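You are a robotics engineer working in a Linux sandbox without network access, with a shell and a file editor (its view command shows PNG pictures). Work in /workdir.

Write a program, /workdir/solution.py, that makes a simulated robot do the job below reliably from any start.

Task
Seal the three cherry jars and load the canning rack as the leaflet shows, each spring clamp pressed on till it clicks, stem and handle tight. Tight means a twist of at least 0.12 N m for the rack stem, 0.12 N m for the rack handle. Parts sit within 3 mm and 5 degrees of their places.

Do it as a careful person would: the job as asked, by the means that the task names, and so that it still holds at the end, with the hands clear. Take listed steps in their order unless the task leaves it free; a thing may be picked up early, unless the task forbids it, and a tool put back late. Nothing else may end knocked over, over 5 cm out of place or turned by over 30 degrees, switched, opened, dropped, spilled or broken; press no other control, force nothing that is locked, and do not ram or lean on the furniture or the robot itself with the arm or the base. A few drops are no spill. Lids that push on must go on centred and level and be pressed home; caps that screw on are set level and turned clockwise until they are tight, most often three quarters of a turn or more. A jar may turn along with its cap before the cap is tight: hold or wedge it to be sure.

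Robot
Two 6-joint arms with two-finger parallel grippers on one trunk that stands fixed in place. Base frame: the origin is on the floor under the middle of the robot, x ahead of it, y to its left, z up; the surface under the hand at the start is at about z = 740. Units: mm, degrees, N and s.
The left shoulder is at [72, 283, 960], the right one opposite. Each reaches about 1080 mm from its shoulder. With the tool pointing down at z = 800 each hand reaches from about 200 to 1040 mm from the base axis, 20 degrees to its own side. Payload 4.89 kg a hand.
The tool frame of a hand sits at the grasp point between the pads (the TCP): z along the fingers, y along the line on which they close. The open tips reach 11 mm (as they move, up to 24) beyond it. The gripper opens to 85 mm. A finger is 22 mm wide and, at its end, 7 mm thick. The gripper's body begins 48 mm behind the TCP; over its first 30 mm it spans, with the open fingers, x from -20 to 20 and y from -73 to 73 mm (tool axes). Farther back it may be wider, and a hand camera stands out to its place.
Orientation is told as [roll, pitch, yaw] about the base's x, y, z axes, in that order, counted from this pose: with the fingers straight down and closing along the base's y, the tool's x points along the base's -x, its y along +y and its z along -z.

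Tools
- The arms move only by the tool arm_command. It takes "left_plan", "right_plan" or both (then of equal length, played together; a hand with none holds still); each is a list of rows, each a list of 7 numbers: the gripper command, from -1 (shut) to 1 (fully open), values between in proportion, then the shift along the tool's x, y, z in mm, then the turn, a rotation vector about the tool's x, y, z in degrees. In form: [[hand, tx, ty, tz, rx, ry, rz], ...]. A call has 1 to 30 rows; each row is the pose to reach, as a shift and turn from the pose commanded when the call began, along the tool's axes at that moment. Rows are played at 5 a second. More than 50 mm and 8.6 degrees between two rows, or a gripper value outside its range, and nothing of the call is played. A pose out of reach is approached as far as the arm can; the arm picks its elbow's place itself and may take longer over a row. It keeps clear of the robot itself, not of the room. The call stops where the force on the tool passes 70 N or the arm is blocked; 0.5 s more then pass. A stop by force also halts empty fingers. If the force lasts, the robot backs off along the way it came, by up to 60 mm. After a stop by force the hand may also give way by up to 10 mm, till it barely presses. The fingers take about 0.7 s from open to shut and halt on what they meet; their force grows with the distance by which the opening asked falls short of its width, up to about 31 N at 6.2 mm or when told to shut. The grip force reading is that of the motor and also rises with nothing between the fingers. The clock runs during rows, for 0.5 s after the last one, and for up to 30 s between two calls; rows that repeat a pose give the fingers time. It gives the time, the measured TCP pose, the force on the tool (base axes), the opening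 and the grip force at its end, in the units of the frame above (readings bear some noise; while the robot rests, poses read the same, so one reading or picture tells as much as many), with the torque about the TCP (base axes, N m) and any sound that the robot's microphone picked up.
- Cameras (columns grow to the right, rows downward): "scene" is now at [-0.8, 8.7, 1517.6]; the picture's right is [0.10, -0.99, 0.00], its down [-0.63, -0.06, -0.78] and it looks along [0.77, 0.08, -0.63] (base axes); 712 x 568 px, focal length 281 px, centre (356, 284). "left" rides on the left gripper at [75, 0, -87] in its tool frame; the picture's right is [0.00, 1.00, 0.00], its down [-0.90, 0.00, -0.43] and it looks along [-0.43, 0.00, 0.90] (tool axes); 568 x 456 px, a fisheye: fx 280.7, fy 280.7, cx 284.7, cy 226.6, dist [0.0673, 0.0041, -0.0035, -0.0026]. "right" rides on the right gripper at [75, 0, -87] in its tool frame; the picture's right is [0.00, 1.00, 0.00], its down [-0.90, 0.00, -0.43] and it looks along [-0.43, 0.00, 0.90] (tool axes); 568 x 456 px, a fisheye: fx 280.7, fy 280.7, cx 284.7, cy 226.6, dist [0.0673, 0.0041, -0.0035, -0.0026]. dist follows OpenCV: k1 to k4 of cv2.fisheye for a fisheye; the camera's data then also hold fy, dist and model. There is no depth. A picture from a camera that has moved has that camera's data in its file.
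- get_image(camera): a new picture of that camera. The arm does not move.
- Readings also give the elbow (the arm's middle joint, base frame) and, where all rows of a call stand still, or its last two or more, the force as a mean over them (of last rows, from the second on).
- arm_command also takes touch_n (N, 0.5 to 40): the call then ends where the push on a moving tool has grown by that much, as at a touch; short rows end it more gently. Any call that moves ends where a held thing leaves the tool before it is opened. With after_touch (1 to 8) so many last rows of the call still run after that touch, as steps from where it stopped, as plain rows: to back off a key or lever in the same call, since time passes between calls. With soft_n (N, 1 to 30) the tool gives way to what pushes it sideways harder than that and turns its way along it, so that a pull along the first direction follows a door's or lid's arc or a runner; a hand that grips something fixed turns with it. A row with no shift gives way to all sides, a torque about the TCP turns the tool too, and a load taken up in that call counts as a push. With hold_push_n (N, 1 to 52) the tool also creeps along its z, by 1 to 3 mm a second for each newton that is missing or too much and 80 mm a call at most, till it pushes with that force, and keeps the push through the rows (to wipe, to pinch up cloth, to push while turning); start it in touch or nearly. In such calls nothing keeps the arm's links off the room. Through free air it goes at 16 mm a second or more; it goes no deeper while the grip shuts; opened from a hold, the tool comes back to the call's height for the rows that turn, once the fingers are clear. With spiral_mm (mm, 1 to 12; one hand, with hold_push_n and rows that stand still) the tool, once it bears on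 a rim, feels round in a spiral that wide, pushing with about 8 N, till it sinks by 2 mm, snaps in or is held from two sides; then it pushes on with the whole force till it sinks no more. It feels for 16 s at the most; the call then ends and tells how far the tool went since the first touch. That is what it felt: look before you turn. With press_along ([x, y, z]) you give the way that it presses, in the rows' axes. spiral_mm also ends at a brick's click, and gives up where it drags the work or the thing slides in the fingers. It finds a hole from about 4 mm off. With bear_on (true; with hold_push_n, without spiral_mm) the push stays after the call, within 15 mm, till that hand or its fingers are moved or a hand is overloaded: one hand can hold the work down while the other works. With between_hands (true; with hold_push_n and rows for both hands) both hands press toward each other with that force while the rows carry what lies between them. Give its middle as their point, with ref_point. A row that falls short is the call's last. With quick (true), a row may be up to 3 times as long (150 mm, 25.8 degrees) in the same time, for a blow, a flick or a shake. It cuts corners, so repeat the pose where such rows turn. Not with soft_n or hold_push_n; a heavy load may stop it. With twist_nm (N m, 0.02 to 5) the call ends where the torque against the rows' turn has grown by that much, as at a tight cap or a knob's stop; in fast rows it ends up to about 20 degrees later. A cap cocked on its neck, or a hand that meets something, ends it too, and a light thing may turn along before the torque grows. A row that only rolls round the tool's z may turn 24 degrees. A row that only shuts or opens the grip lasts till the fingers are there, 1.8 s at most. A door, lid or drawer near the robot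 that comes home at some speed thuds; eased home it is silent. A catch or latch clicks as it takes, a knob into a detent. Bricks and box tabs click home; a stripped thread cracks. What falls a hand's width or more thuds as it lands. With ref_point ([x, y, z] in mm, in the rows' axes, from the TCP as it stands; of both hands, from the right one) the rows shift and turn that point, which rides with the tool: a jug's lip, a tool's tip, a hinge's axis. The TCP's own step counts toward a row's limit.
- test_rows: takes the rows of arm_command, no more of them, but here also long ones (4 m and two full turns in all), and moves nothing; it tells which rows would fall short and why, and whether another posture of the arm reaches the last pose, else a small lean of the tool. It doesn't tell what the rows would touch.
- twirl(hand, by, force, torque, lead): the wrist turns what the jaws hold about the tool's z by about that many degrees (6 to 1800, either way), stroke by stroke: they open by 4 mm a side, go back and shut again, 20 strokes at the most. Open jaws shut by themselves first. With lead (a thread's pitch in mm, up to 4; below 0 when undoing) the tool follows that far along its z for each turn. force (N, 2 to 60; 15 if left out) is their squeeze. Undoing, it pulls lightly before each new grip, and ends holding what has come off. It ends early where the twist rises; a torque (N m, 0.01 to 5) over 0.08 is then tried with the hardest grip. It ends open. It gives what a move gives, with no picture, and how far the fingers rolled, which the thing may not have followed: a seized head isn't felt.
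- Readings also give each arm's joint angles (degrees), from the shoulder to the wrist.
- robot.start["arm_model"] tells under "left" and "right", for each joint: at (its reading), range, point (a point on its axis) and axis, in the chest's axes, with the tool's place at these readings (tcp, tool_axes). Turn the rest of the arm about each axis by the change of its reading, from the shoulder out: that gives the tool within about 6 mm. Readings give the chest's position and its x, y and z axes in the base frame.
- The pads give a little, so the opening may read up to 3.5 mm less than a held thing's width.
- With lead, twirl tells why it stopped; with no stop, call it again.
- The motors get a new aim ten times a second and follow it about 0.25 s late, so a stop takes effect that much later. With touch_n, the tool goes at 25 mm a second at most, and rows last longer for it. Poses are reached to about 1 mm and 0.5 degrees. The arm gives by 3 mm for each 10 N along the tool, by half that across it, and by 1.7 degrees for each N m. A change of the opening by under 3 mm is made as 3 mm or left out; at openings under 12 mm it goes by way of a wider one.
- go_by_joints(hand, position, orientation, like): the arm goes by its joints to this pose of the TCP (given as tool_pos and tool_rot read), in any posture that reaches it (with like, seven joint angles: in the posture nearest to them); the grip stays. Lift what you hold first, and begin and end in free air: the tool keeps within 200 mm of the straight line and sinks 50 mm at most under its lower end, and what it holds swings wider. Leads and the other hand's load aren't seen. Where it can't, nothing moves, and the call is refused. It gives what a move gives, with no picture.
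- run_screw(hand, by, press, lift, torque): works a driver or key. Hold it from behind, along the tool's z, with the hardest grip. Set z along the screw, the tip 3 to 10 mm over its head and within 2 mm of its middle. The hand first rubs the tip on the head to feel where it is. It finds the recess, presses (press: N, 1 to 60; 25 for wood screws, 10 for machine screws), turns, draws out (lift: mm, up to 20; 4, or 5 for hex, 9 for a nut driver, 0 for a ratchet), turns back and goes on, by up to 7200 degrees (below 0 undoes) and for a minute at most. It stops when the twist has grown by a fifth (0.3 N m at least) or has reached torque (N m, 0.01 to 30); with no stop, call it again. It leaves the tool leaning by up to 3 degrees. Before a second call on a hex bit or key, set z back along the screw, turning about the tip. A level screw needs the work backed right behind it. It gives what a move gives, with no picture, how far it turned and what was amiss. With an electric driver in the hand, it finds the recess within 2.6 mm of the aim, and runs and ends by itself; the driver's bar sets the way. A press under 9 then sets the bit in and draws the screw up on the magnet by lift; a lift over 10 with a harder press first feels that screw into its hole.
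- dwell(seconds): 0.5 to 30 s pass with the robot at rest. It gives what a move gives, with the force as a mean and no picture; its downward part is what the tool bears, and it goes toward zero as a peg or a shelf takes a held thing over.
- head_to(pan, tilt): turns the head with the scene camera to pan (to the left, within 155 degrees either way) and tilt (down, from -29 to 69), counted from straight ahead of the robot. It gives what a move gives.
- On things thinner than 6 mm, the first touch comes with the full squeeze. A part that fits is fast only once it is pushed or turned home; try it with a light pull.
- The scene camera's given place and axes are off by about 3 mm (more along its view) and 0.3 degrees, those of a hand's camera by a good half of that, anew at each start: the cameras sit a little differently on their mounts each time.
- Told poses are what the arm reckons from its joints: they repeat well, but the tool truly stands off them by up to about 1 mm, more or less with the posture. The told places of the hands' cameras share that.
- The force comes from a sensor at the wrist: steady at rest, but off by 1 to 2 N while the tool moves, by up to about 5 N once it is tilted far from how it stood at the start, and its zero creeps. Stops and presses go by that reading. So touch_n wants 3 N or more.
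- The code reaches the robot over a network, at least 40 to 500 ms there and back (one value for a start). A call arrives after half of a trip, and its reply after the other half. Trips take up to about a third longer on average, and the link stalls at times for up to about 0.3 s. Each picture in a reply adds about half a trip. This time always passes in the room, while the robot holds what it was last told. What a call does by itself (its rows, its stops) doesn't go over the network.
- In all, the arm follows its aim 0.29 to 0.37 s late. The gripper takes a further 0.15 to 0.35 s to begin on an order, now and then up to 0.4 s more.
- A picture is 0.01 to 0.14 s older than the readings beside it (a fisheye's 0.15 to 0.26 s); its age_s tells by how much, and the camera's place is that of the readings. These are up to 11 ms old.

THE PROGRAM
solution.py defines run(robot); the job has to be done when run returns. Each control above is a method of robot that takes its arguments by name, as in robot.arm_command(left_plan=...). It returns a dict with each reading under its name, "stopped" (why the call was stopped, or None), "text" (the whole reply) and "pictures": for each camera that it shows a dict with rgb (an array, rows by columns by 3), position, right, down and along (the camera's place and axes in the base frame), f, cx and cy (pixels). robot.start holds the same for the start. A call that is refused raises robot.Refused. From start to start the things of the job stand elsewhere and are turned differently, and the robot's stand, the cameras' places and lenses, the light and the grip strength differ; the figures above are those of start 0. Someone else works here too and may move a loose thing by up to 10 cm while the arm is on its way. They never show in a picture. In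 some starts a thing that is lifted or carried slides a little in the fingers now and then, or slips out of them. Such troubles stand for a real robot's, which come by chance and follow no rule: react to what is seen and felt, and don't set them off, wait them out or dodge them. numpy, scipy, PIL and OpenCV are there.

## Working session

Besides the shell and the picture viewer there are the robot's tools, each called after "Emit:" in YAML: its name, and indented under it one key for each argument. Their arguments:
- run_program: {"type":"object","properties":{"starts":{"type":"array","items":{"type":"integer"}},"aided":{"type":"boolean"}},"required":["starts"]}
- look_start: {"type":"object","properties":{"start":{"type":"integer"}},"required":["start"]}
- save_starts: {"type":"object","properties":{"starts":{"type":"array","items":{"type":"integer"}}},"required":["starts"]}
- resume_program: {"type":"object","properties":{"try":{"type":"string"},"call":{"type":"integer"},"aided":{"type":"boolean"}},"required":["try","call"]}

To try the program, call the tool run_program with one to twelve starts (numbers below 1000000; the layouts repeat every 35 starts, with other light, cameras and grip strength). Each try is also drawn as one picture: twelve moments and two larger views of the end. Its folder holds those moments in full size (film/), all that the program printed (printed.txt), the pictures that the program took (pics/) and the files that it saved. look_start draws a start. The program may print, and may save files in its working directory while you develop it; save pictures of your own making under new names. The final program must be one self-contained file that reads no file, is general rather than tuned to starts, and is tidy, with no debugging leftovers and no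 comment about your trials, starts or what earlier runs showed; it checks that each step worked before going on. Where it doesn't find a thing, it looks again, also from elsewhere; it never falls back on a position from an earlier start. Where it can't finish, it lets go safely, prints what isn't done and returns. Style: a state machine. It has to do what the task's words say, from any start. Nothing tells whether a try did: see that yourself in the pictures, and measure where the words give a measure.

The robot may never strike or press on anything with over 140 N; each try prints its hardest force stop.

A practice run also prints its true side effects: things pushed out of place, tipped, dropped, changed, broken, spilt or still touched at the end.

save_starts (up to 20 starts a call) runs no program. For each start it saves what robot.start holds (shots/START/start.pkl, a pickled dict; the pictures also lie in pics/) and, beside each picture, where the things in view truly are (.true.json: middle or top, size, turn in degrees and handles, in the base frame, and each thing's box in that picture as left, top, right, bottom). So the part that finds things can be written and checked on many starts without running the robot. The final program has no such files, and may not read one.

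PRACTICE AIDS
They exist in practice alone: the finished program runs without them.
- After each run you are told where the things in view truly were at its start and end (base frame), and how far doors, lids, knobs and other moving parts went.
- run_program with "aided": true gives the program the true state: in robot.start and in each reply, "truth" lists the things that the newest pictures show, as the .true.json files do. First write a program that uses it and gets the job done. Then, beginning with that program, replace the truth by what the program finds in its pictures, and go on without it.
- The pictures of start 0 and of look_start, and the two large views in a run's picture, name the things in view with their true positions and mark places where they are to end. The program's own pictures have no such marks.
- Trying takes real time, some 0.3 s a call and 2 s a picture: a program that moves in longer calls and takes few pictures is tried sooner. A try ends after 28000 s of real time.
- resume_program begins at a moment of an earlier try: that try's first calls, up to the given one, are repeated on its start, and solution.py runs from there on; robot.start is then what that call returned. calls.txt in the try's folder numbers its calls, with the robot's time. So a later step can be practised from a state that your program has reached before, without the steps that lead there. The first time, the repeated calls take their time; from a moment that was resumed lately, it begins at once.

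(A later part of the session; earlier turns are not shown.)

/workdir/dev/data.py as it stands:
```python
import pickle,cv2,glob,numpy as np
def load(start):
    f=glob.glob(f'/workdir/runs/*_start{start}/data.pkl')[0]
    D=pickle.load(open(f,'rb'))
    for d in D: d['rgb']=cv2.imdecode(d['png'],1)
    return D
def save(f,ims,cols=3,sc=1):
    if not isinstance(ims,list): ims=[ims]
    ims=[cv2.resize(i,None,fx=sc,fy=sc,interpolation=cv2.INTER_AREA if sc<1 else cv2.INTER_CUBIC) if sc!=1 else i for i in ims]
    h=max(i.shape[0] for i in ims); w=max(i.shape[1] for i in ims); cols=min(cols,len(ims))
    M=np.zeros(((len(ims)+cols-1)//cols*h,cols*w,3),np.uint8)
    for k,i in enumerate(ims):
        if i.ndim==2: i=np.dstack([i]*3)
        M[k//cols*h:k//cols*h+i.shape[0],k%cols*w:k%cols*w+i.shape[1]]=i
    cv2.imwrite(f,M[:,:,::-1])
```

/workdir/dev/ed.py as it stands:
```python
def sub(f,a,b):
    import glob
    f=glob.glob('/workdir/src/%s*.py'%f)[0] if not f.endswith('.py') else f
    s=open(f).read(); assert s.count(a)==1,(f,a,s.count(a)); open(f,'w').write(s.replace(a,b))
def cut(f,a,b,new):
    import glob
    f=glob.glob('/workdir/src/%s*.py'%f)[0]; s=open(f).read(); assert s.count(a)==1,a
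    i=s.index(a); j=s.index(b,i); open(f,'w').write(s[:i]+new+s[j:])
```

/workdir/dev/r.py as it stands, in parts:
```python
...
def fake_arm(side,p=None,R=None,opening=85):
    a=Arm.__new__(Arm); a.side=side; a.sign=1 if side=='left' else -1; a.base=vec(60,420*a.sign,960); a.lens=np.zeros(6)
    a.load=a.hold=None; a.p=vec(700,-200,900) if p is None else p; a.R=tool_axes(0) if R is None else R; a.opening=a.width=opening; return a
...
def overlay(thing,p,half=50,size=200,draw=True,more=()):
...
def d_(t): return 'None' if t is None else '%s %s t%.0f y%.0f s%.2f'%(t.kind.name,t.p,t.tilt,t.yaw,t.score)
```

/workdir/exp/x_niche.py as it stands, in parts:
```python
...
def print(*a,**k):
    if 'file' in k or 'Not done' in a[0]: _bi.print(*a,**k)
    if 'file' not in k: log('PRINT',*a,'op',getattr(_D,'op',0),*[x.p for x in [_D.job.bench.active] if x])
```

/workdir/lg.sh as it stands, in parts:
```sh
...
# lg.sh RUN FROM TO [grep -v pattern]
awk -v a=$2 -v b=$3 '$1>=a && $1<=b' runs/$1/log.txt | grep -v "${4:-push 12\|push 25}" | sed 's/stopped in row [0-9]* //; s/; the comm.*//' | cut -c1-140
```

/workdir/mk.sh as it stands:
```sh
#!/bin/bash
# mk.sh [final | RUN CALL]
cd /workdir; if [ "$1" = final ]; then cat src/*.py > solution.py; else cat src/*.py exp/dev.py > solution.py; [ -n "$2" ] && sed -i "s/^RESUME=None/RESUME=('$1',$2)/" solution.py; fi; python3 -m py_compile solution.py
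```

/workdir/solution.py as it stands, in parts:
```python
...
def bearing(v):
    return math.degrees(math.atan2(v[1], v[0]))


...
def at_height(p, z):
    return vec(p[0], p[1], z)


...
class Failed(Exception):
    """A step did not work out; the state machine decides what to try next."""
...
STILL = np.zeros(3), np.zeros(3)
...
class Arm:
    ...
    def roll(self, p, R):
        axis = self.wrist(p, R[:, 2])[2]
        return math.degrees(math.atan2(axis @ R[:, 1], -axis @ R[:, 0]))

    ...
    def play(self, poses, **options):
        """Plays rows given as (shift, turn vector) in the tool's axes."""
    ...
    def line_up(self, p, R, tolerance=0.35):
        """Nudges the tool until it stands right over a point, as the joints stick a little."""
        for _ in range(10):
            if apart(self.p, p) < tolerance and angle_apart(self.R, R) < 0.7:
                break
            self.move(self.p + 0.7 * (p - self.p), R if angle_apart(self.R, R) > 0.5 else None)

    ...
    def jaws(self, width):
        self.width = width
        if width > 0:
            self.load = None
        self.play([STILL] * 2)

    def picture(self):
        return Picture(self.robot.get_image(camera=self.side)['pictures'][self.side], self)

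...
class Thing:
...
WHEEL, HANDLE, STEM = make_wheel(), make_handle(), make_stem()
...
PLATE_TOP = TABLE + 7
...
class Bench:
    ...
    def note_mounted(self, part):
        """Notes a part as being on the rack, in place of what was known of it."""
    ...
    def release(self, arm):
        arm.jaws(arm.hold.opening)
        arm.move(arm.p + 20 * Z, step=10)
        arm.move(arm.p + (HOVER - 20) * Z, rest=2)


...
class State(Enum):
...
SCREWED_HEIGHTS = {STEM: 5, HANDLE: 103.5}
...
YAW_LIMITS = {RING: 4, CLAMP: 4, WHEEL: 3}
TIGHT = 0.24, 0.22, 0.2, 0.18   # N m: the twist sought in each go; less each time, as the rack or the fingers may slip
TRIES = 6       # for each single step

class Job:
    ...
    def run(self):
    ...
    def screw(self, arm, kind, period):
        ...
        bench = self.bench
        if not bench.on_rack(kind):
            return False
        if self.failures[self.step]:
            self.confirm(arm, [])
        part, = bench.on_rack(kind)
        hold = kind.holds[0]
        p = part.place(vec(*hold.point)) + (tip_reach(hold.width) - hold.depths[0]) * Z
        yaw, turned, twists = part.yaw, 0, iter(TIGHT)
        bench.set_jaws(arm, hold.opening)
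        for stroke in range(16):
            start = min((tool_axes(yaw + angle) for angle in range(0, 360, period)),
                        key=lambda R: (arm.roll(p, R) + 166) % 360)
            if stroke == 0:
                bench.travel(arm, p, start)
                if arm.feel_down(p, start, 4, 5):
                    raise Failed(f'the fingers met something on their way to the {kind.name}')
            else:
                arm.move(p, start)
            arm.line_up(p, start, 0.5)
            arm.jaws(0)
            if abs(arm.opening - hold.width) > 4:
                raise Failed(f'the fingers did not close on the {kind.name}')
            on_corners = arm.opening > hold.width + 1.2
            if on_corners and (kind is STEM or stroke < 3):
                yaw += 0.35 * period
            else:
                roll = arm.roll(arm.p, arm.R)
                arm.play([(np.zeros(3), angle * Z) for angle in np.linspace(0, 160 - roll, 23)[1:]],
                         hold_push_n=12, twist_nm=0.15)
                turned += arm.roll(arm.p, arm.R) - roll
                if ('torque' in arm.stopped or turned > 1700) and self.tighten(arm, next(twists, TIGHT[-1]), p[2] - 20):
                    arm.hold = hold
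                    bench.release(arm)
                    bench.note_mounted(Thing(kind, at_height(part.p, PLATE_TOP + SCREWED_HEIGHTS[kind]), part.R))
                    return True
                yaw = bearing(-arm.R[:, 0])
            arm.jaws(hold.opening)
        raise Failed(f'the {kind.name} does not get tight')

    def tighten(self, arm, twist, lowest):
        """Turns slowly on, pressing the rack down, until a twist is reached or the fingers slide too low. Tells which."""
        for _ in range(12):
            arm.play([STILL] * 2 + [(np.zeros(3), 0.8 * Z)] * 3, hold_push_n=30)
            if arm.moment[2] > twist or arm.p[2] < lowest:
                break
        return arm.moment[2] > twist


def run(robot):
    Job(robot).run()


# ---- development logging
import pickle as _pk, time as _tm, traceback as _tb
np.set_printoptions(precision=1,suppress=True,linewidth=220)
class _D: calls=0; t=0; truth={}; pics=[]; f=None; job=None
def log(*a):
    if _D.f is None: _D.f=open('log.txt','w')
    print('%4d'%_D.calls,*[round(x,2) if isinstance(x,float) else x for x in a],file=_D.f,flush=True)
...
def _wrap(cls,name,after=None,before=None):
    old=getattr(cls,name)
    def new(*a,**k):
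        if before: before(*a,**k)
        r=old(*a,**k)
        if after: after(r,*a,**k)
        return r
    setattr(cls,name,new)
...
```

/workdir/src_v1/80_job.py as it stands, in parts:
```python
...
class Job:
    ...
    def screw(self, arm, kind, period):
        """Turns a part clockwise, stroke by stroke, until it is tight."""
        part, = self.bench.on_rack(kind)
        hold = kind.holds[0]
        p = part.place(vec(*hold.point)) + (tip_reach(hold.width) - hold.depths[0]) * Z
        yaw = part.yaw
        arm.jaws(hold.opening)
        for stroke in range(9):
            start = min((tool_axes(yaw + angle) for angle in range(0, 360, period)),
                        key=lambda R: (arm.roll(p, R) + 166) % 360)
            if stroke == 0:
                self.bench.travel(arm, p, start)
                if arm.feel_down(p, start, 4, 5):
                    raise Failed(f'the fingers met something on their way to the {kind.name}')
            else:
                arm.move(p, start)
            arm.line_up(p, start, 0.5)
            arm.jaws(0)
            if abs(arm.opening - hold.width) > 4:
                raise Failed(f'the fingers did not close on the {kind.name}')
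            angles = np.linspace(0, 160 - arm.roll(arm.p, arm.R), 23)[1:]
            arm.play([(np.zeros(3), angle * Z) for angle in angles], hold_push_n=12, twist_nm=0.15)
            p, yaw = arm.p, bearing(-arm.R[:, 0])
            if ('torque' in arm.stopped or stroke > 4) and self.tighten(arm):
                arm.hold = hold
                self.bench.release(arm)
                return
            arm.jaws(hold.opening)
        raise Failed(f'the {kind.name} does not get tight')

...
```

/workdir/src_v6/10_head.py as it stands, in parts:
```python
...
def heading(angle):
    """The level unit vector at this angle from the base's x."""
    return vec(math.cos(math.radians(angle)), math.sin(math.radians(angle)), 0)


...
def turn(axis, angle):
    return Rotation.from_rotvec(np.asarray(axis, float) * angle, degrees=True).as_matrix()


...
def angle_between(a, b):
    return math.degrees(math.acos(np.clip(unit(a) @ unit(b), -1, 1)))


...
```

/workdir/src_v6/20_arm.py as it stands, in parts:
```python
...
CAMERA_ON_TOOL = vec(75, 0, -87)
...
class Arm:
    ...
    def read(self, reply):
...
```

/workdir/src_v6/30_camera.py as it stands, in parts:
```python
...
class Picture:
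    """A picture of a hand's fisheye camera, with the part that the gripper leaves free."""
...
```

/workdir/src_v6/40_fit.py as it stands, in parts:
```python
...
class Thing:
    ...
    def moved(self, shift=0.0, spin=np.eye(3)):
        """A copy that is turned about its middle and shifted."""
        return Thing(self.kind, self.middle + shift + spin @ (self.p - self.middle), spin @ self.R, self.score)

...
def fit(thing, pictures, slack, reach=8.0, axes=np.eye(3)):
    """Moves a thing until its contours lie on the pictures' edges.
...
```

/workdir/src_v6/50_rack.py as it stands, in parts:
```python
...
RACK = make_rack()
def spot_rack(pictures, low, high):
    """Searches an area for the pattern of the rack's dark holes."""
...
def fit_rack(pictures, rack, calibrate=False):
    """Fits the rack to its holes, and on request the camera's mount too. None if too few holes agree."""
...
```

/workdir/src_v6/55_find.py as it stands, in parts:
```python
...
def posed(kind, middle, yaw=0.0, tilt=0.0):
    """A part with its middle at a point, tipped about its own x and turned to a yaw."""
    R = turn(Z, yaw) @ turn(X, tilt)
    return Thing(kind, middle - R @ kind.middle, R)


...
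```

```bash
cd /workdir/dev
python3 - <<'E'
from ed import *
sub('80',"""TIGHT = 0.24, 0.22, 0.2, 0.18   # N m: the twist sought in each go; less each time, as the rack or the fingers may slip
""","""SNUG, TIGHT, HARD = 0.1, 0.17, 0.3      # N m: the twist as a part seats, once it is tight, and at its thread's end
""")
sub('80',"""        yaw, turned, twists = part.yaw, 0, iter(TIGHT)
""","""        yaw = part.yaw
""")
cut('80',"""            arm.line_up(p, start, 0.5)
            arm.jaws(0)""","def run(robot)",'''            arm.line_up(p, start, 0.5)
            idle = arm.moment[2]
            arm.jaws(0)
            if abs(arm.opening - hold.width) > 4:
                raise Failed(f'the fingers did not close on the {kind.name}')
            on_corners = arm.opening > hold.width + 1.2
            if on_corners and (kind is STEM or stroke < 3):
                yaw += 0.35 * period
            elif self.wind(arm) and self.tighten(arm, idle):
                arm.hold = hold
                bench.release(arm)
                bench.note_mounted(Thing(kind, at_height(part.p, PLATE_TOP + SCREWED_HEIGHTS[kind]), part.R))
                return True
            else:
                yaw = bearing(-arm.R[:, 0])
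            arm.jaws(hold.opening)
        raise Failed(f'the {kind.name} does not get tight')

    def wind(self, arm):
        """Makes one stroke of the wrist, pressing the rack down so that it stays. Tells whether the part seated."""
        half = (120 - arm.roll(arm.p, arm.R)) / 2
        for _ in range(2):
            arm.play([(np.zeros(3), angle * Z) for angle in np.linspace(0, half, 31)[1:]], hold_push_n=12, twist_nm=SNUG)
            if 'torque' in arm.stopped:
                return True
        return False

    def tighten(self, arm, idle):
        """Turns on in small steps. Tells whether the twist jumped at the thread's end, or stayed high as something slid."""
        twists = []
        for _ in range(25):
            arm.play([STILL] + [(np.zeros(3), 2 * Z)] * 3, hold_push_n=12)
            twists.append(arm.moment[2] - idle)
            if twists[-1] > HARD or sum(twist > TIGHT for twist in twists) > 9:
                return True
        return False


''')
E
cd ..; cat > exp/x_stop.py <<'E'

def _after(r,job,*a):
    arm=job.bench.right; arm.picture()
    log('   truth',[(t['name'][-8:],t['yaw'],t['foot_top_z'][1]) for t in _D.last.get('truth') or [] if any(k in t['name'] for k in ('rack','wheel'))])
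    job.failures[(State.JARS,1)]=99
_wrap(Job,'screw',_after,lambda job,*a:_after(0,job))
E
./mk.sh 032_start140 122; cat exp/x_stop.py >> solution.py; python3 -m py_compile solution.py
```

```text
(no output)
```

Emit:
resume_program:
  try: "032_start140"
  call: 122
  aided: true

```text
start 140: the program ran to its end; ended at 377 s after 64 calls; force stops 0; side effects: none; picture: runs/035_start140/film.png
truly, at the start (base frame, mm): canning rack middle [864.0, 11.0, 752.0], turned 154.0 degrees; cherry jar middle [754.0, 498.0, 767.0], turned 176.0 degrees; rubber ring middle [771.0, 305.0, 757.0], turned 180.0 degrees; glass lid middle [786.0, 190.0, 753.0], turned -147.0 degrees; cherry jar middle [875.0, 390.0, 785.0], turned -90.0 degrees; rubber ring middle [871.0, 305.0, 757.0], turned 180.0 degrees; glass lid middle [875.0, 217.0, 753.0], turned -90.0 degrees; cherry jar middle [1011.0, 426.0, 785.0], turned -115.0 degrees; rubber ring middle [971.0, 305.0, 757.0], turned 180.0 degrees; glass lid middle [955.0, 214.0, 753.0], turned -18.0 degrees; retainer wheel middle [792.0, -338.0, 754.0], turned -88.0 degrees; spring clamp middle [756.0, -211.0, 768.0], turned -88.0 degrees; spring clamp middle [950.0, -409.0, 755.0], turned 94.0 degrees; spring clamp middle [1001.0, -414.0, 754.0], turned -71.0 degrees; rack stem middle [966.0, -205.0, 802.0], turned -88.0 degrees; rack handle middle [938.0, -260.0, 764.0], turned 24.0 degrees
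truly, at the end (base frame, mm): canning rack middle [649.0, 11.0, 752.0], turned 94.0 degrees; cherry jar middle [754.0, 498.0, 767.0], turned 176.0 degrees; rubber ring middle [771.0, 305.0, 757.0], turned 180.0 degrees; glass lid middle [786.0, 190.0, 753.0], turned -147.0 degrees; cherry jar middle [875.0, 390.0, 785.0], turned -90.0 degrees; rubber ring middle [871.0, 305.0, 757.0], turned 180.0 degrees; glass lid middle [875.0, 217.0, 753.0], turned -90.0 degrees; cherry jar middle [1011.0, 426.0, 785.0], turned -115.0 degrees; rubber ring middle [971.0, 305.0, 757.0], turned 180.0 degrees; glass lid middle [955.0, 214.0, 753.0], turned -18.0 degrees; retainer wheel middle [792.0, -338.0, 754.0], turned -88.0 degrees; spring clamp middle [756.0, -211.0, 768.0], turned -88.0 degrees; spring clamp middle [950.0, -409.0, 755.0], turned 94.0 degrees; spring clamp middle [1001.0, -414.0, 754.0], turned -71.0 degrees; rack stem middle [649.0, 11.0, 806.0], turned -66.0 degrees; rack handle middle [938.0, -260.0, 764.0], turned 24.0 degrees
Not done: seating the jars, laying the rings on, putting the lids on, setting the clamps on, pressing the clamps home, putting the wheel on, setting the handle on, screwing the handle tight, checking the loaded rack
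```

```bash
cd /workdir; cut -c1-150 runs/035_start140/log.txt | sed 's/stopped in row/row/'; cat runs/033_start158/printed.txt; cat runs/033_start152/printed.txt; ls runs/033_start158/pics | grep png | tr '\n' ' ' | cut -c1-1500
```

```text
 122 == STEM_TIGHT t 0
 123    truth [('ing rack', 94.0, 764.0), ('er wheel', -88.0, 760.0), ('ack stem', -66.0, 865.0), ('k handle', 24.0, 780.0)]
 128   push 12 rows 30 [649.7  11.1 834.6] roll 1 F [-0.4  1.7 11.9] M [ -6. -12.   1.] op 20.0
 129   push 12 rows 30 [649.5  11.1 833.9] roll 120 F [ 1.   2.3 11.7] M [-13.  22.   1.] op 20.0
 135   push 12 rows 30 [649.2  10.9 834.5] roll -0 F [-2.   0.4 12.4] M [-7. 10.  2.] op 20.0
 136   push 12 rows 30 [649.4  10.9 834. ] roll 120 F [-2.3  1.  12.2] M [-3.  9.  2.] op 20.0
 141   push 12 rows 30 [649.6  10.7 834.4] roll -0 F [ 0.3 -0.7 12. ] M [-2. 13.  1.] op 20.0
 142   push 12 rows 30 [648.8  10.2 833.9] roll 120 F [ 0.  -0.3 12.3] M [-5. 11.  3.] op 20.0
 147   push 12 rows 30 [649.   10.3 834.1] roll -0 F [-3.  -1.6 12. ] M [-6.  9.  1.] op 20.0
 148   push 12 rows 30 [649.1  10.5 833.7] roll 120 F [-2.7 -1.7 12.3] M [-4.  8.  2.] op 20.0
 157   push 12 rows 30 [649.3  10.7 834. ] roll -0 F [-3.7 -2.5 12.3] M [-4. 13.  2.] op 20.0
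 158   push 12 rows 30 [649.2  10.  833.7] roll 120 F [-3.  -4.5 10.3] M [-2.  9.  2.] op 20.0
 170   push 12 rows 30 [649.6  10.6 834.1] roll -0 F [ 0.4 -1.3 12.3] M [-5. 18.  2.] op 20.0
 171   STOP row 28 (right hand): the torque grew by the amount asked; the command
 171   push 12 rows 30 [649.1   9.9 833.5] roll 108 F [0.2 0.2 1.1] M [ -6.  -1. -15.] op 20.0
 172   push 12 rows 4 [649.2   9.9 833.5] roll 109 F [-2.6 -1.8 12.8] M [-10.  14.   0.] op 20.0
 173   push 12 rows 4 [649.2   9.9 833.5] roll 111 F [-1.7 -1.6 10.8] M [-7. 18. 17.] op 20.0
 174   push 12 rows 4 [649.2   9.9 833.5] roll 113 F [-2.3 -1.8 12.5] M [-12.  16.  18.] op 20.0
 175   push 12 rows 4 [649.1   9.9 833.5] roll 115 F [-2.3 -1.7 10.9] M [-7. 10. 20.] op 20.0
 176   push 12 rows 4 [649.1   9.9 833.5] roll 117 F [-2.5 -1.4 13.1] M [-14.  17.  17.] op 20.0
 177   push 12 rows 4 [649.1   9.9 833.5] roll 119 F [-2.7 -1.7 13.1] M [-10.  12.  18.] op 20.0
 178   push 12 rows 4 [649.1   9.9 833.5] roll 121 F [-2.1 -1.8 11.2] M [-6. 11. 19.] op 20.0
 179   push 12 rows 4 [649.1  10.  833.4] roll 123 F [-2.4 -1.9 12.9] M [-9. 13. 47.] op 20.0
 179  release [649.1  10.  833.4] lean 0 F [-2.4 -1.9 12.9]
 183    truth [('ing rack', 94.0, 764.0), ('er wheel', -88.0, 760.0), ('ack stem', -66.0, 860.0), ('k handle', 24.0, 780.0), ('ts board', -88.0, 775.0
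 183 PRINT Not done: seating the jars, laying the rings on, putting the lids on, setting the clamps on, pressing the clamps home, putting the wheel on
 186 END t 377 pics 2 cpu 1
While setting the stem on the rack: the stem does not sit right.
While setting the stem on the rack: the rack is not to be seen.
While setting the stem on the rack: the rack is not to be seen.
While setting the stem on the rack: the rack is not to be seen.
While setting the stem on the rack: the rack is not to be seen.
While setting the stem on the rack: the rack is not to be seen.
Not done: setting the stem on the rack, screwing the stem tight, seating the jars, laying the rings on, putting the lids on, setting the clamps on, pressing the clamps home, putting the wheel on, setting the handle on, screwing the handle tight, checking the loaded rack
While laying the rings on: the fingers did not close on the ring.
While laying the rings on: the fingers did not close on the ring.
While laying the rings on: the fingers did not close on the ring.
While laying the rings on: the ring does not go into its place.
While laying the rings on: the fingers did not close on the ring.
While laying the rings on: the left arm was stopped: stopped in row 3 (left hand): the held thing left the tool; the commanded pose is now the measured one.
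While laying the rings on: the fingers did not close on the ring.
While laying the rings on: the left arm was stopped: stopped in row 3 (left hand): the held thing left the tool; the commanded pose is now the measured one.
While laying the rings on: the fingers did not close on the ring.
While laying the rings on: the left arm was stopped: stopped in row 3 (left hand): the held thing left the tool; the commanded pose is now the measured one.
While laying the rings on: the fingers did not close on the ring.
While laying the rings on: the left arm was stopped: stopped in row 3 (left hand): the held thing left the tool; the commanded pose is now the measured one.
Not done: laying the rings on, putting the lids on, setting the clamps on, pressing the clamps home, putting the wheel on, setting the handle on, screwing the handle tight, checking the loaded rack
000_left.png 000_right.png 000_scene.png 003_right.png 006_right.png 008_right.png 010_right.png 013_right.png 015_right.png 017_right.png 020_right.png 022_right.png 025_right.png 029_left.png 031_left.png 033_left.png 036_left.png 038_left.png 040_left.png 043_left.png 045_left.png 047_left.png 050_left.png 053_left.png 056_left.png 079_left.png 081_left.png 084_left.png 086_left.png 090_left.png 093_left.png 096_left.png 100_right.png 103_right.png 107_right.png 109_right.png 112_right.png 114_right.png 116_right.png 119_right.png 122_right.png 124_right.png 128_right.png 142_right.png 146_right.png 149_right.png 200_right.png 203_right.png 206_right.png 209_right.png 213_right.png 306_right.png 309_right.png 312_right.png 316_right.png 319_right.png 328_right.png 331_right.png 334_right.png 336_right.png 338_right.png 340_right.png 351_right.png 353_right.png 355_right.png 357_right.png 359_right.png 362_right.png 364_right.png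 366_right.png 368_right.png 371_right.png 374_right.png 376_right.png 378_right.png 380_right.png 382_right.png 385_right.png 387_right.png 389_right.png 392_right.png 394_right.png 
```

```bash
cd /workdir; sed -n '120,152p' runs/033_start158/calls.txt | cut -c1-200; python3 - <<'E'
import cv2,numpy as np
ims=[cv2.imread('runs/033_start158/pics/%03d_right.png'%n) for n in (124,128,142,146,149,200)]
for im,n in zip(ims,(124,128,142,146,149,200)): cv2.putText(im,str(n),(5,25),0,.8,(255,0,255),2)
cv2.imwrite('v/a.png',np.vstack([np.hstack(ims[:3]),np.hstack(ims[3:])]))
E
```

```text
120 226.1 s arm_command
121 227.6 s arm_command
122 227.8 s get_image
123 229.2 s arm_command
124 231.4 s arm_command
125 231.6 s get_image
126 232.8 s arm_command
127 234.8 s arm_command
128 237.3 s arm_command
129 238.3 s arm_command
130 239.3 s arm_command
131 240.4 s arm_command
132 241.4 s arm_command
133 242.5 s arm_command
134 243.6 s arm_command
135 244.6 s arm_command
136 246.9 s arm_command
137 247.9 s arm_command
138 248.9 s arm_command
139 249.9 s arm_command
140 251.0 s arm_command
141 252.0 s arm_command
142 253.0 s arm_command
143 254.0 s arm_command
144 255.1 s arm_command
145 256.1 s arm_command
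146 257.1 s arm_command
147 258.2 s arm_command
148 260.5 s arm_command
149 261.6 s arm_command
150 262.6 s arm_command
151 263.6 s arm_command
152 264.6 s arm_command
```

View /workdir/v/a.png

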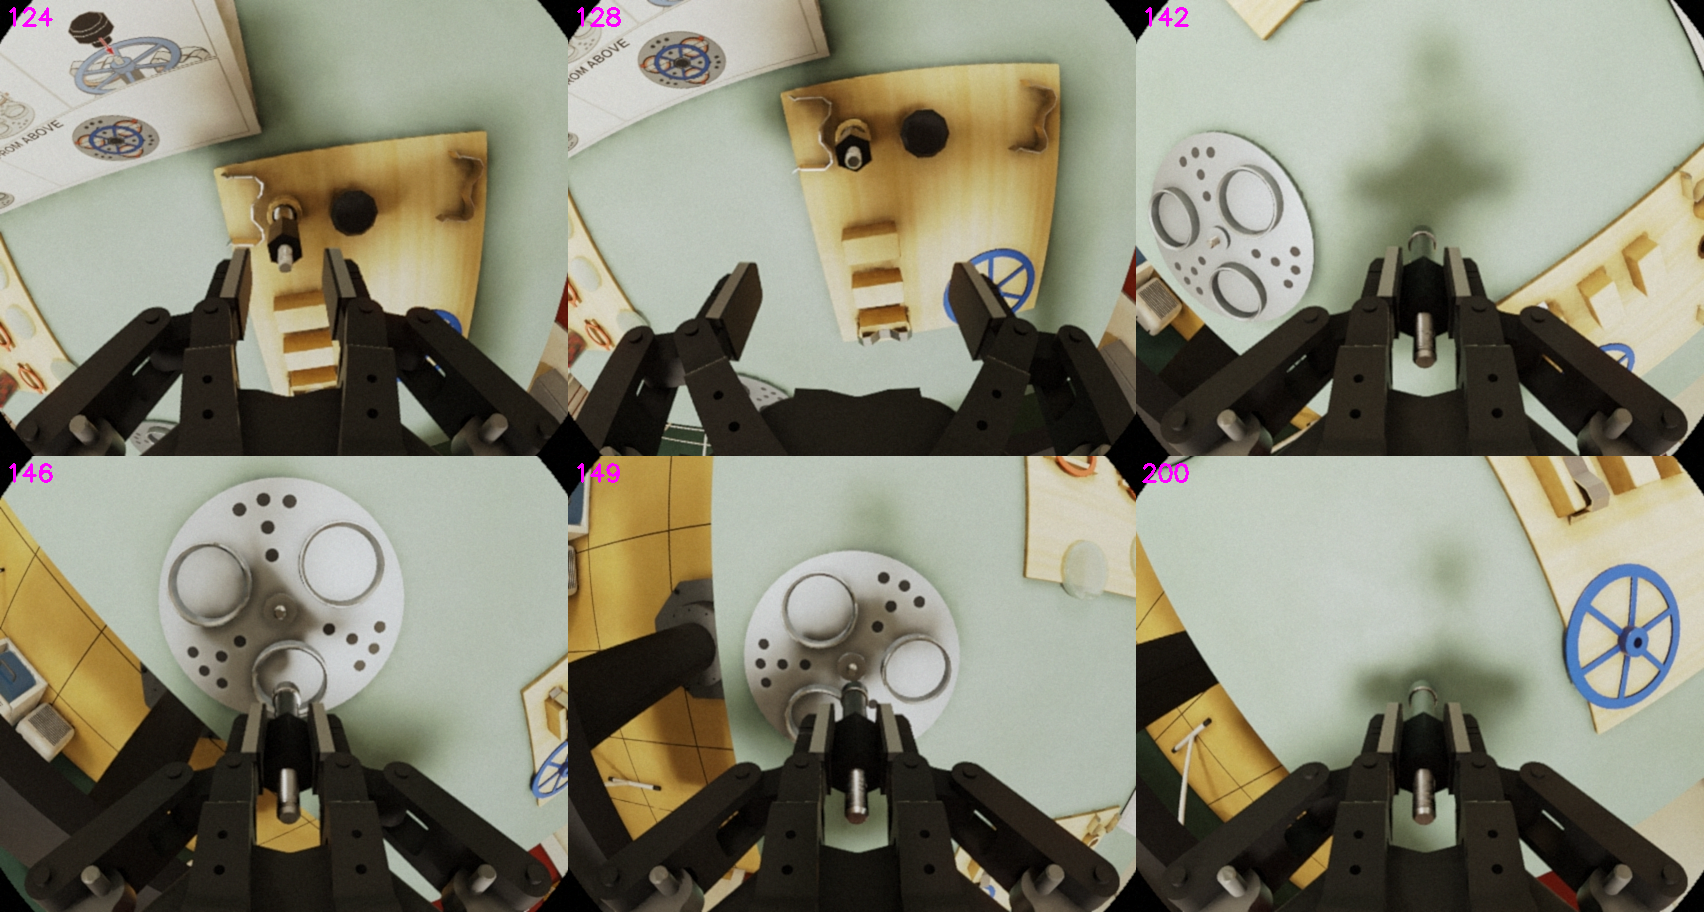

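```bash
cd /workdir; python3 - <<'E'
import cv2,numpy as np,json
N=(213,306,316,319,328,331,334,336,338,340,351,353)
ims=[cv2.imread('runs/033_start158/pics/%03d_right.png'%n)[0:400,84:484] for n in N]
for im,n in zip(ims,N): cv2.putText(im,str(n),(5,25),0,.8,(255,0,255),2)
cv2.imwrite('v/a.png',np.vstack([np.hstack(ims[k:k+4]) for k in (0,4,8)]))
for n in (146,149,200,213,306,316,319,328,331): print(n,json.load(open('runs/033_start158/pics/%03d_right.json'%n))['position'])
E
```

```text
146 [553.1, 146.2, 954.7]
149 [522.7, 187.8, 977.4]
200 [587.0, -172.0, 938.4]
213 [521.4, 167.6, 984.1]
306 [519.9, 162.6, 1005.6]
316 [519.9, 145.6, 1004.2]
319 [534.8, 194.0, 979.2]
328 [521.6, 196.9, 969.1]
331 [522.3, 152.2, 965.4]
```

View /workdir/v/a.png

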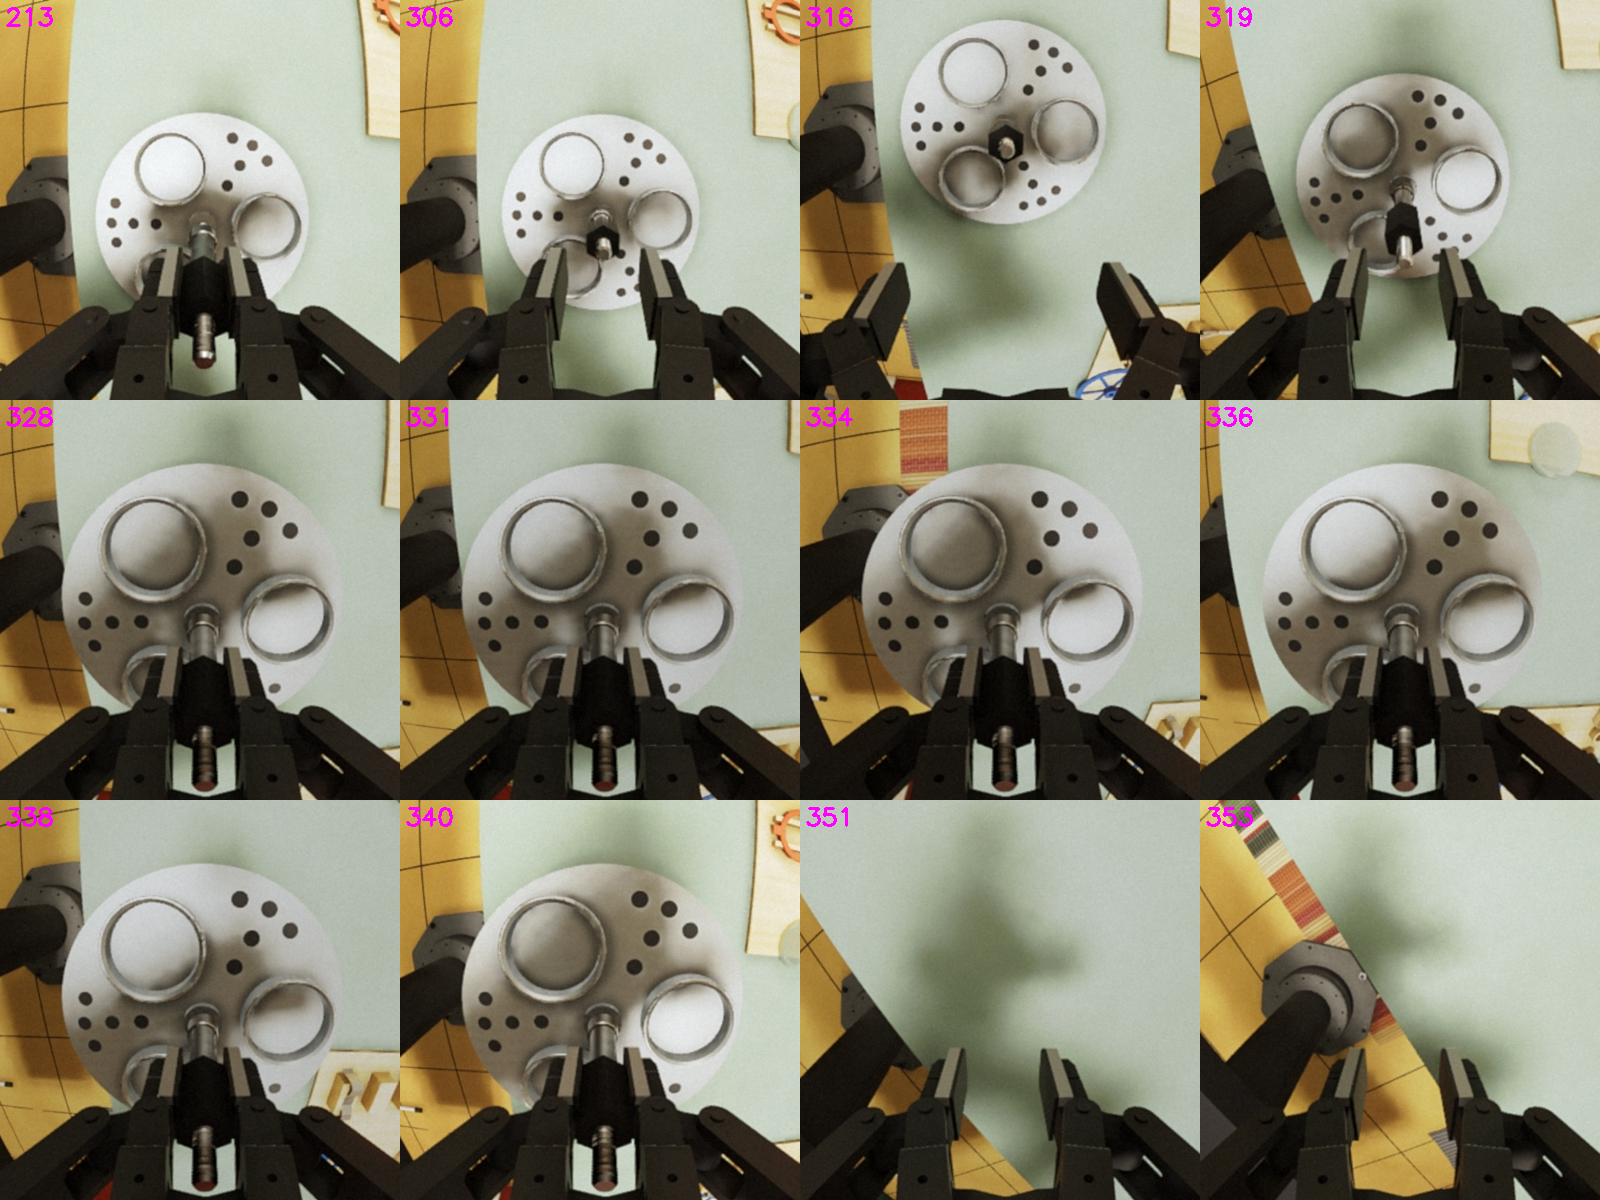

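```bash
cd /workdir/dev; cat >> r.py <<'E'
import json
_CT=np.array([[0,1,0],[-0.90,0,-0.43],[-0.43,0,0.90]]); _u,_,_v=np.linalg.svd(_CT); _CT=_u@_v
def fp(run,n,arm,opening=85):
    """picture n of a final-build run"""
    f=glob.glob('/workdir/runs/%s/pics/%03d_%s.png'%(run,n,arm.side))[0]; d=json.load(open(f[:-3]+'json'))
    A=np.array([d['right'],d['down'],d['along']]); arm.R=A.T@_CT; arm.p=np.array(d['position'])-arm.R@CAMERA_ON_TOOL; arm.opening=opening
    P=Picture(dict(d,rgb=cv2.imread(f)[...,::-1].copy()),arm); P.n=n; P.p,P.R=arm.p,arm.R; return P
E
cat > t50.py <<'E'
exec(open('r.py').read())
run='033_start158'; a=fake_arm('right')
P=[fp(run,n,a) for n in (100,103,107,109,112,114)]
rack=spot_rack(P,(450,-250),(1050,350)); rack=fit_rack(P[1:],rack,True); print(d_(rack),a.lens)
rack=posed(RACK,at_height(rack.p,PLATE_TOP),rack.yaw)
for n,o in ((116,85),(146,20),(149,20),(206,20),(209,20),(213,20),(306,34),(309,34),(312,34),(316,85),(319,34)):
    p=fp(run,n,a,o); r=fit_rack([p],rack); print(n,d_(r),'tool',p.p,'lean %.1f'%angle_between(p.R[:,2],-Z),'yaw %.0f'%bearing(-p.R[:,0]))
P=[fp(run,n,a,34) for n in (306,309)]
r=fit_rack(P,rack); ims=[]
for yaw in range(0,60,10):
    part=posed(STEM,at_height(r.p,PLATE_TOP+10.5),yaw)
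    s=fit(part,P,(1,1,1,.1,.1,3),4); 
    askew=[part.moved(4*Z,turn(heading(g),12)) for g in range(0,360,90)]
    seen=max((fit(g,P,(5,5,5,10,10,10),8) for g in [part]+askew),key=score_of)
    print(yaw,d_(s),'|',d_(seen),seen.middle-part.middle)
    if yaw in(0,30): ims+=[overlay(t,p,50,300) for t in (s,seen) for p in P]
save('/workdir/v/a.png',ims,4)
E
python3 t50.py
```

```text
rack [597.   55.4 747. ] t0 y112 s0.00 [ 4.6 -1.6 -0.9  0.1  3.7 -7.4]
116 None tool [556.5  85.5 867.9] lean 0.4 yaw 140
146 None tool [505.6  88.6 867.4] lean 0.4 yaw -129
149 None tool [524.3 122.1 883.2] lean 5.9 yaw -89
206 None tool [524.  114.7 881.3] lean 14.5 yaw -89
209 None tool [524.9  76.  879.2] lean 0.4 yaw -89
213 None tool [522.3 115.9 881.5] lean 14.0 yaw -89
306 None tool [522.1 111.7 902.7] lean 14.4 yaw -89
309 None tool [522.6  71.8 897. ] lean 0.1 yaw -89
312 None tool [524.2  76.5 867.8] lean 0.3 yaw -89
316 None tool [521.7  70.5 917.3] lean 0.3 yaw -89
319 None tool [522.6 119.8 892.4] lean 0.2 yaw -99Traceback (most recent call last):
  File "/workdir/dev/t50.py", line 11, in <module>
    part=posed(STEM,at_height(r.p,PLATE_TOP+10.5),yaw)
                              ^^^
AttributeError: 'NoneType' object has no attribute 'p'
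```

View /workdir/v/a.png

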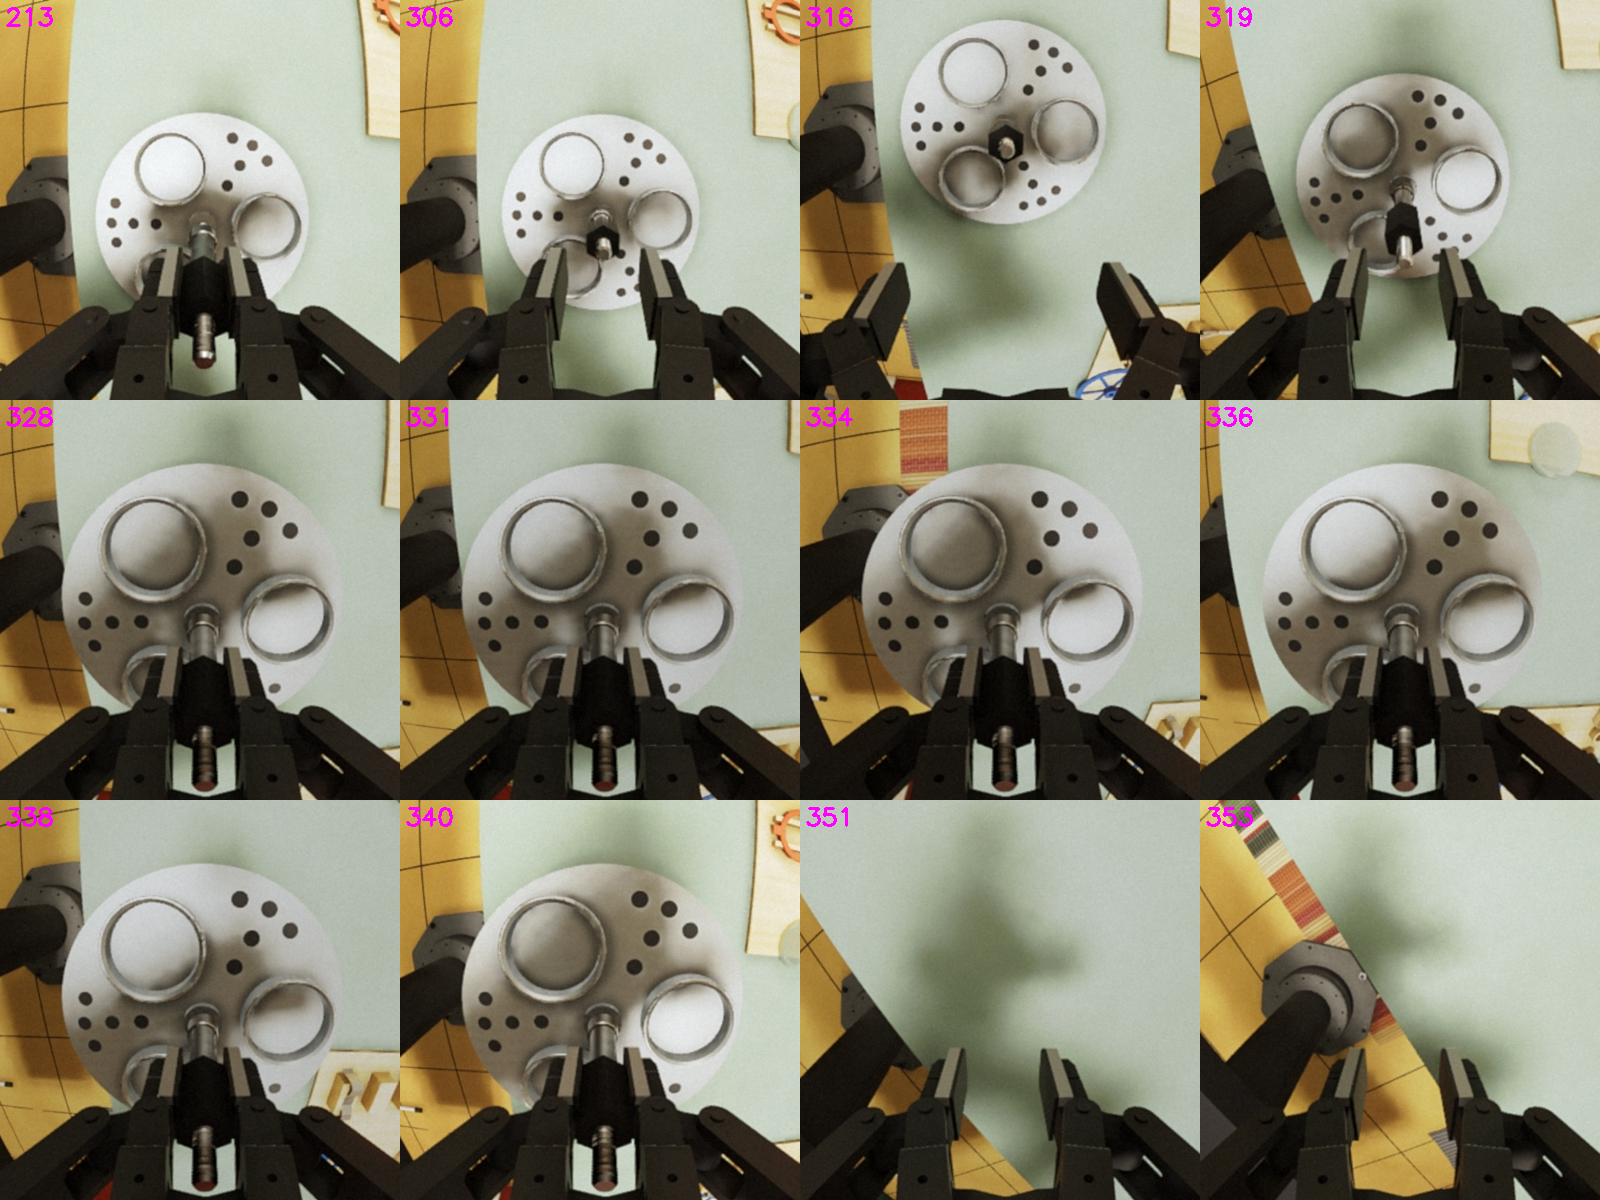

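```bash
cd /workdir/dev; cat > t50.py <<'E'
exec(open('r.py').read())
run='033_start158'
for side,N in (('left',(79,81,84,86,90,93,96)),('right',(100,103,107,109,112,114,116,119,146,149,206,209,213,306,309,312,316,319))):
  a=fake_arm(side)
  for n in N:
    p=fp(run,n,a,85 if n<120 else 30); r=spot_rack([p],(350,-250),(850,350)); r=r and fit_rack([p],r)
    print(n,d_(r),'tool',p.p,'lean %.1f'%angle_between(p.R[:,2],-Z),'yaw %.0f'%bearing(-p.R[:,0]))
E
python3 t50.py
```

```text
79 rack [597.2  55.2 747.9] t0 y120 s0.00 tool [641.9  46.2 868.5] lean 0.3 yaw -10
81 rack [596.9  55.2 747.4] t0 y120 s0.00 tool [641.6  46.2 869.1] lean 0.2 yaw -10
84 rack [597.9  53.2 747.9] t0 y120 s0.00 tool [566.7  51.9 829.8] lean 0.1 yaw -150
86 rack [598.3  54.7 747.5] t0 y120 s0.00 tool [581.5   0.3 858.8] lean 0.2 yaw -80
90 rack [597.   55.5 747.8] t0 y120 s0.00 tool [677.1  55.  810. ] lean 0.2 yaw 0
93 rack [595.8  53.9 747.5] t0 y120 s0.00 tool [593.9 115.8 858.8] lean 0.1 yaw 70
96 rack [596.4  53.1 747.5] t0 y120 s0.00 tool [562.   64.6 819.6] lean 0.1 yaw 140
100 rack [593.   55.5 746.8] t0 y120 s0.00 tool [643.7  54.2 868.5] lean 0.1 yaw 0
103 rack [598.4  54.5 746.8] t0 y120 s0.00 tool [554.6  68.8 828.1] lean 0.1 yaw -170
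107 rack [596.1  57.8 746.8] t0 y120 s0.00 tool [576.5   1.3 858.1] lean 0.1 yaw -80
109 rack [520.4 118.9 747.1] t0 y-121 s0.00 tool [670.7  55.9 808.8] lean 0.2 yaw 0
112 rack [521.3 115.7 746.9] t0 y-121 s0.00 tool [588.9 115.5 858.2] lean 0.2 yaw 70
114 rack [524.2 115.8 746.1] t0 y119 s0.00 tool [555.9  64.1 819. ] lean 0.1 yaw 140
116 rack [524.7 115.4 746.4] t0 y-121 s0.00 tool [556.5  85.5 867.9] lean 0.4 yaw 140
119 None tool [ 875.6 -127.9  906.8] lean 0.3 yaw 140
146 rack [525.5 119.6 746.6] t0 y-121 s0.00 tool [505.6  88.6 867.4] lean 0.4 yaw -129
149 rack [523.8 120.7 746.9] t0 y119 s0.00 tool [524.3 122.1 883.2] lean 5.9 yaw -89
206 rack [523.8 120.9 747.1] t0 y119 s0.00 tool [524.  114.7 881.3] lean 14.5 yaw -89
209 rack [524.1 120.7 746.6] t0 y119 s0.00 tool [524.9  76.  879.2] lean 0.4 yaw -89
213 rack [523.7 120.9 747.3] t0 y119 s0.00 tool [522.3 115.9 881.5] lean 14.0 yaw -89
306 rack [523.9 120.8 747.3] t0 y-121 s0.00 tool [522.1 111.7 902.7] lean 14.4 yaw -89
309 rack [523.7 120.5 746.7] t0 y-121 s0.00 tool [522.6  71.8 897. ] lean 0.1 yaw -89
312 rack [523.8 120.4 747. ] t0 y-121 s0.00 tool [524.2  76.5 867.8] lean 0.3 yaw -89
316 rack [523.7 120.8 746.7] t0 y-121 s0.00 tool [521.7  70.5 917.3] lean 0.3 yaw -89
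319 rack [524.3 120.2 746.8] t0 y-121 s0.00 tool [522.6 119.8 892.4] lean 0.2 yaw -99
```

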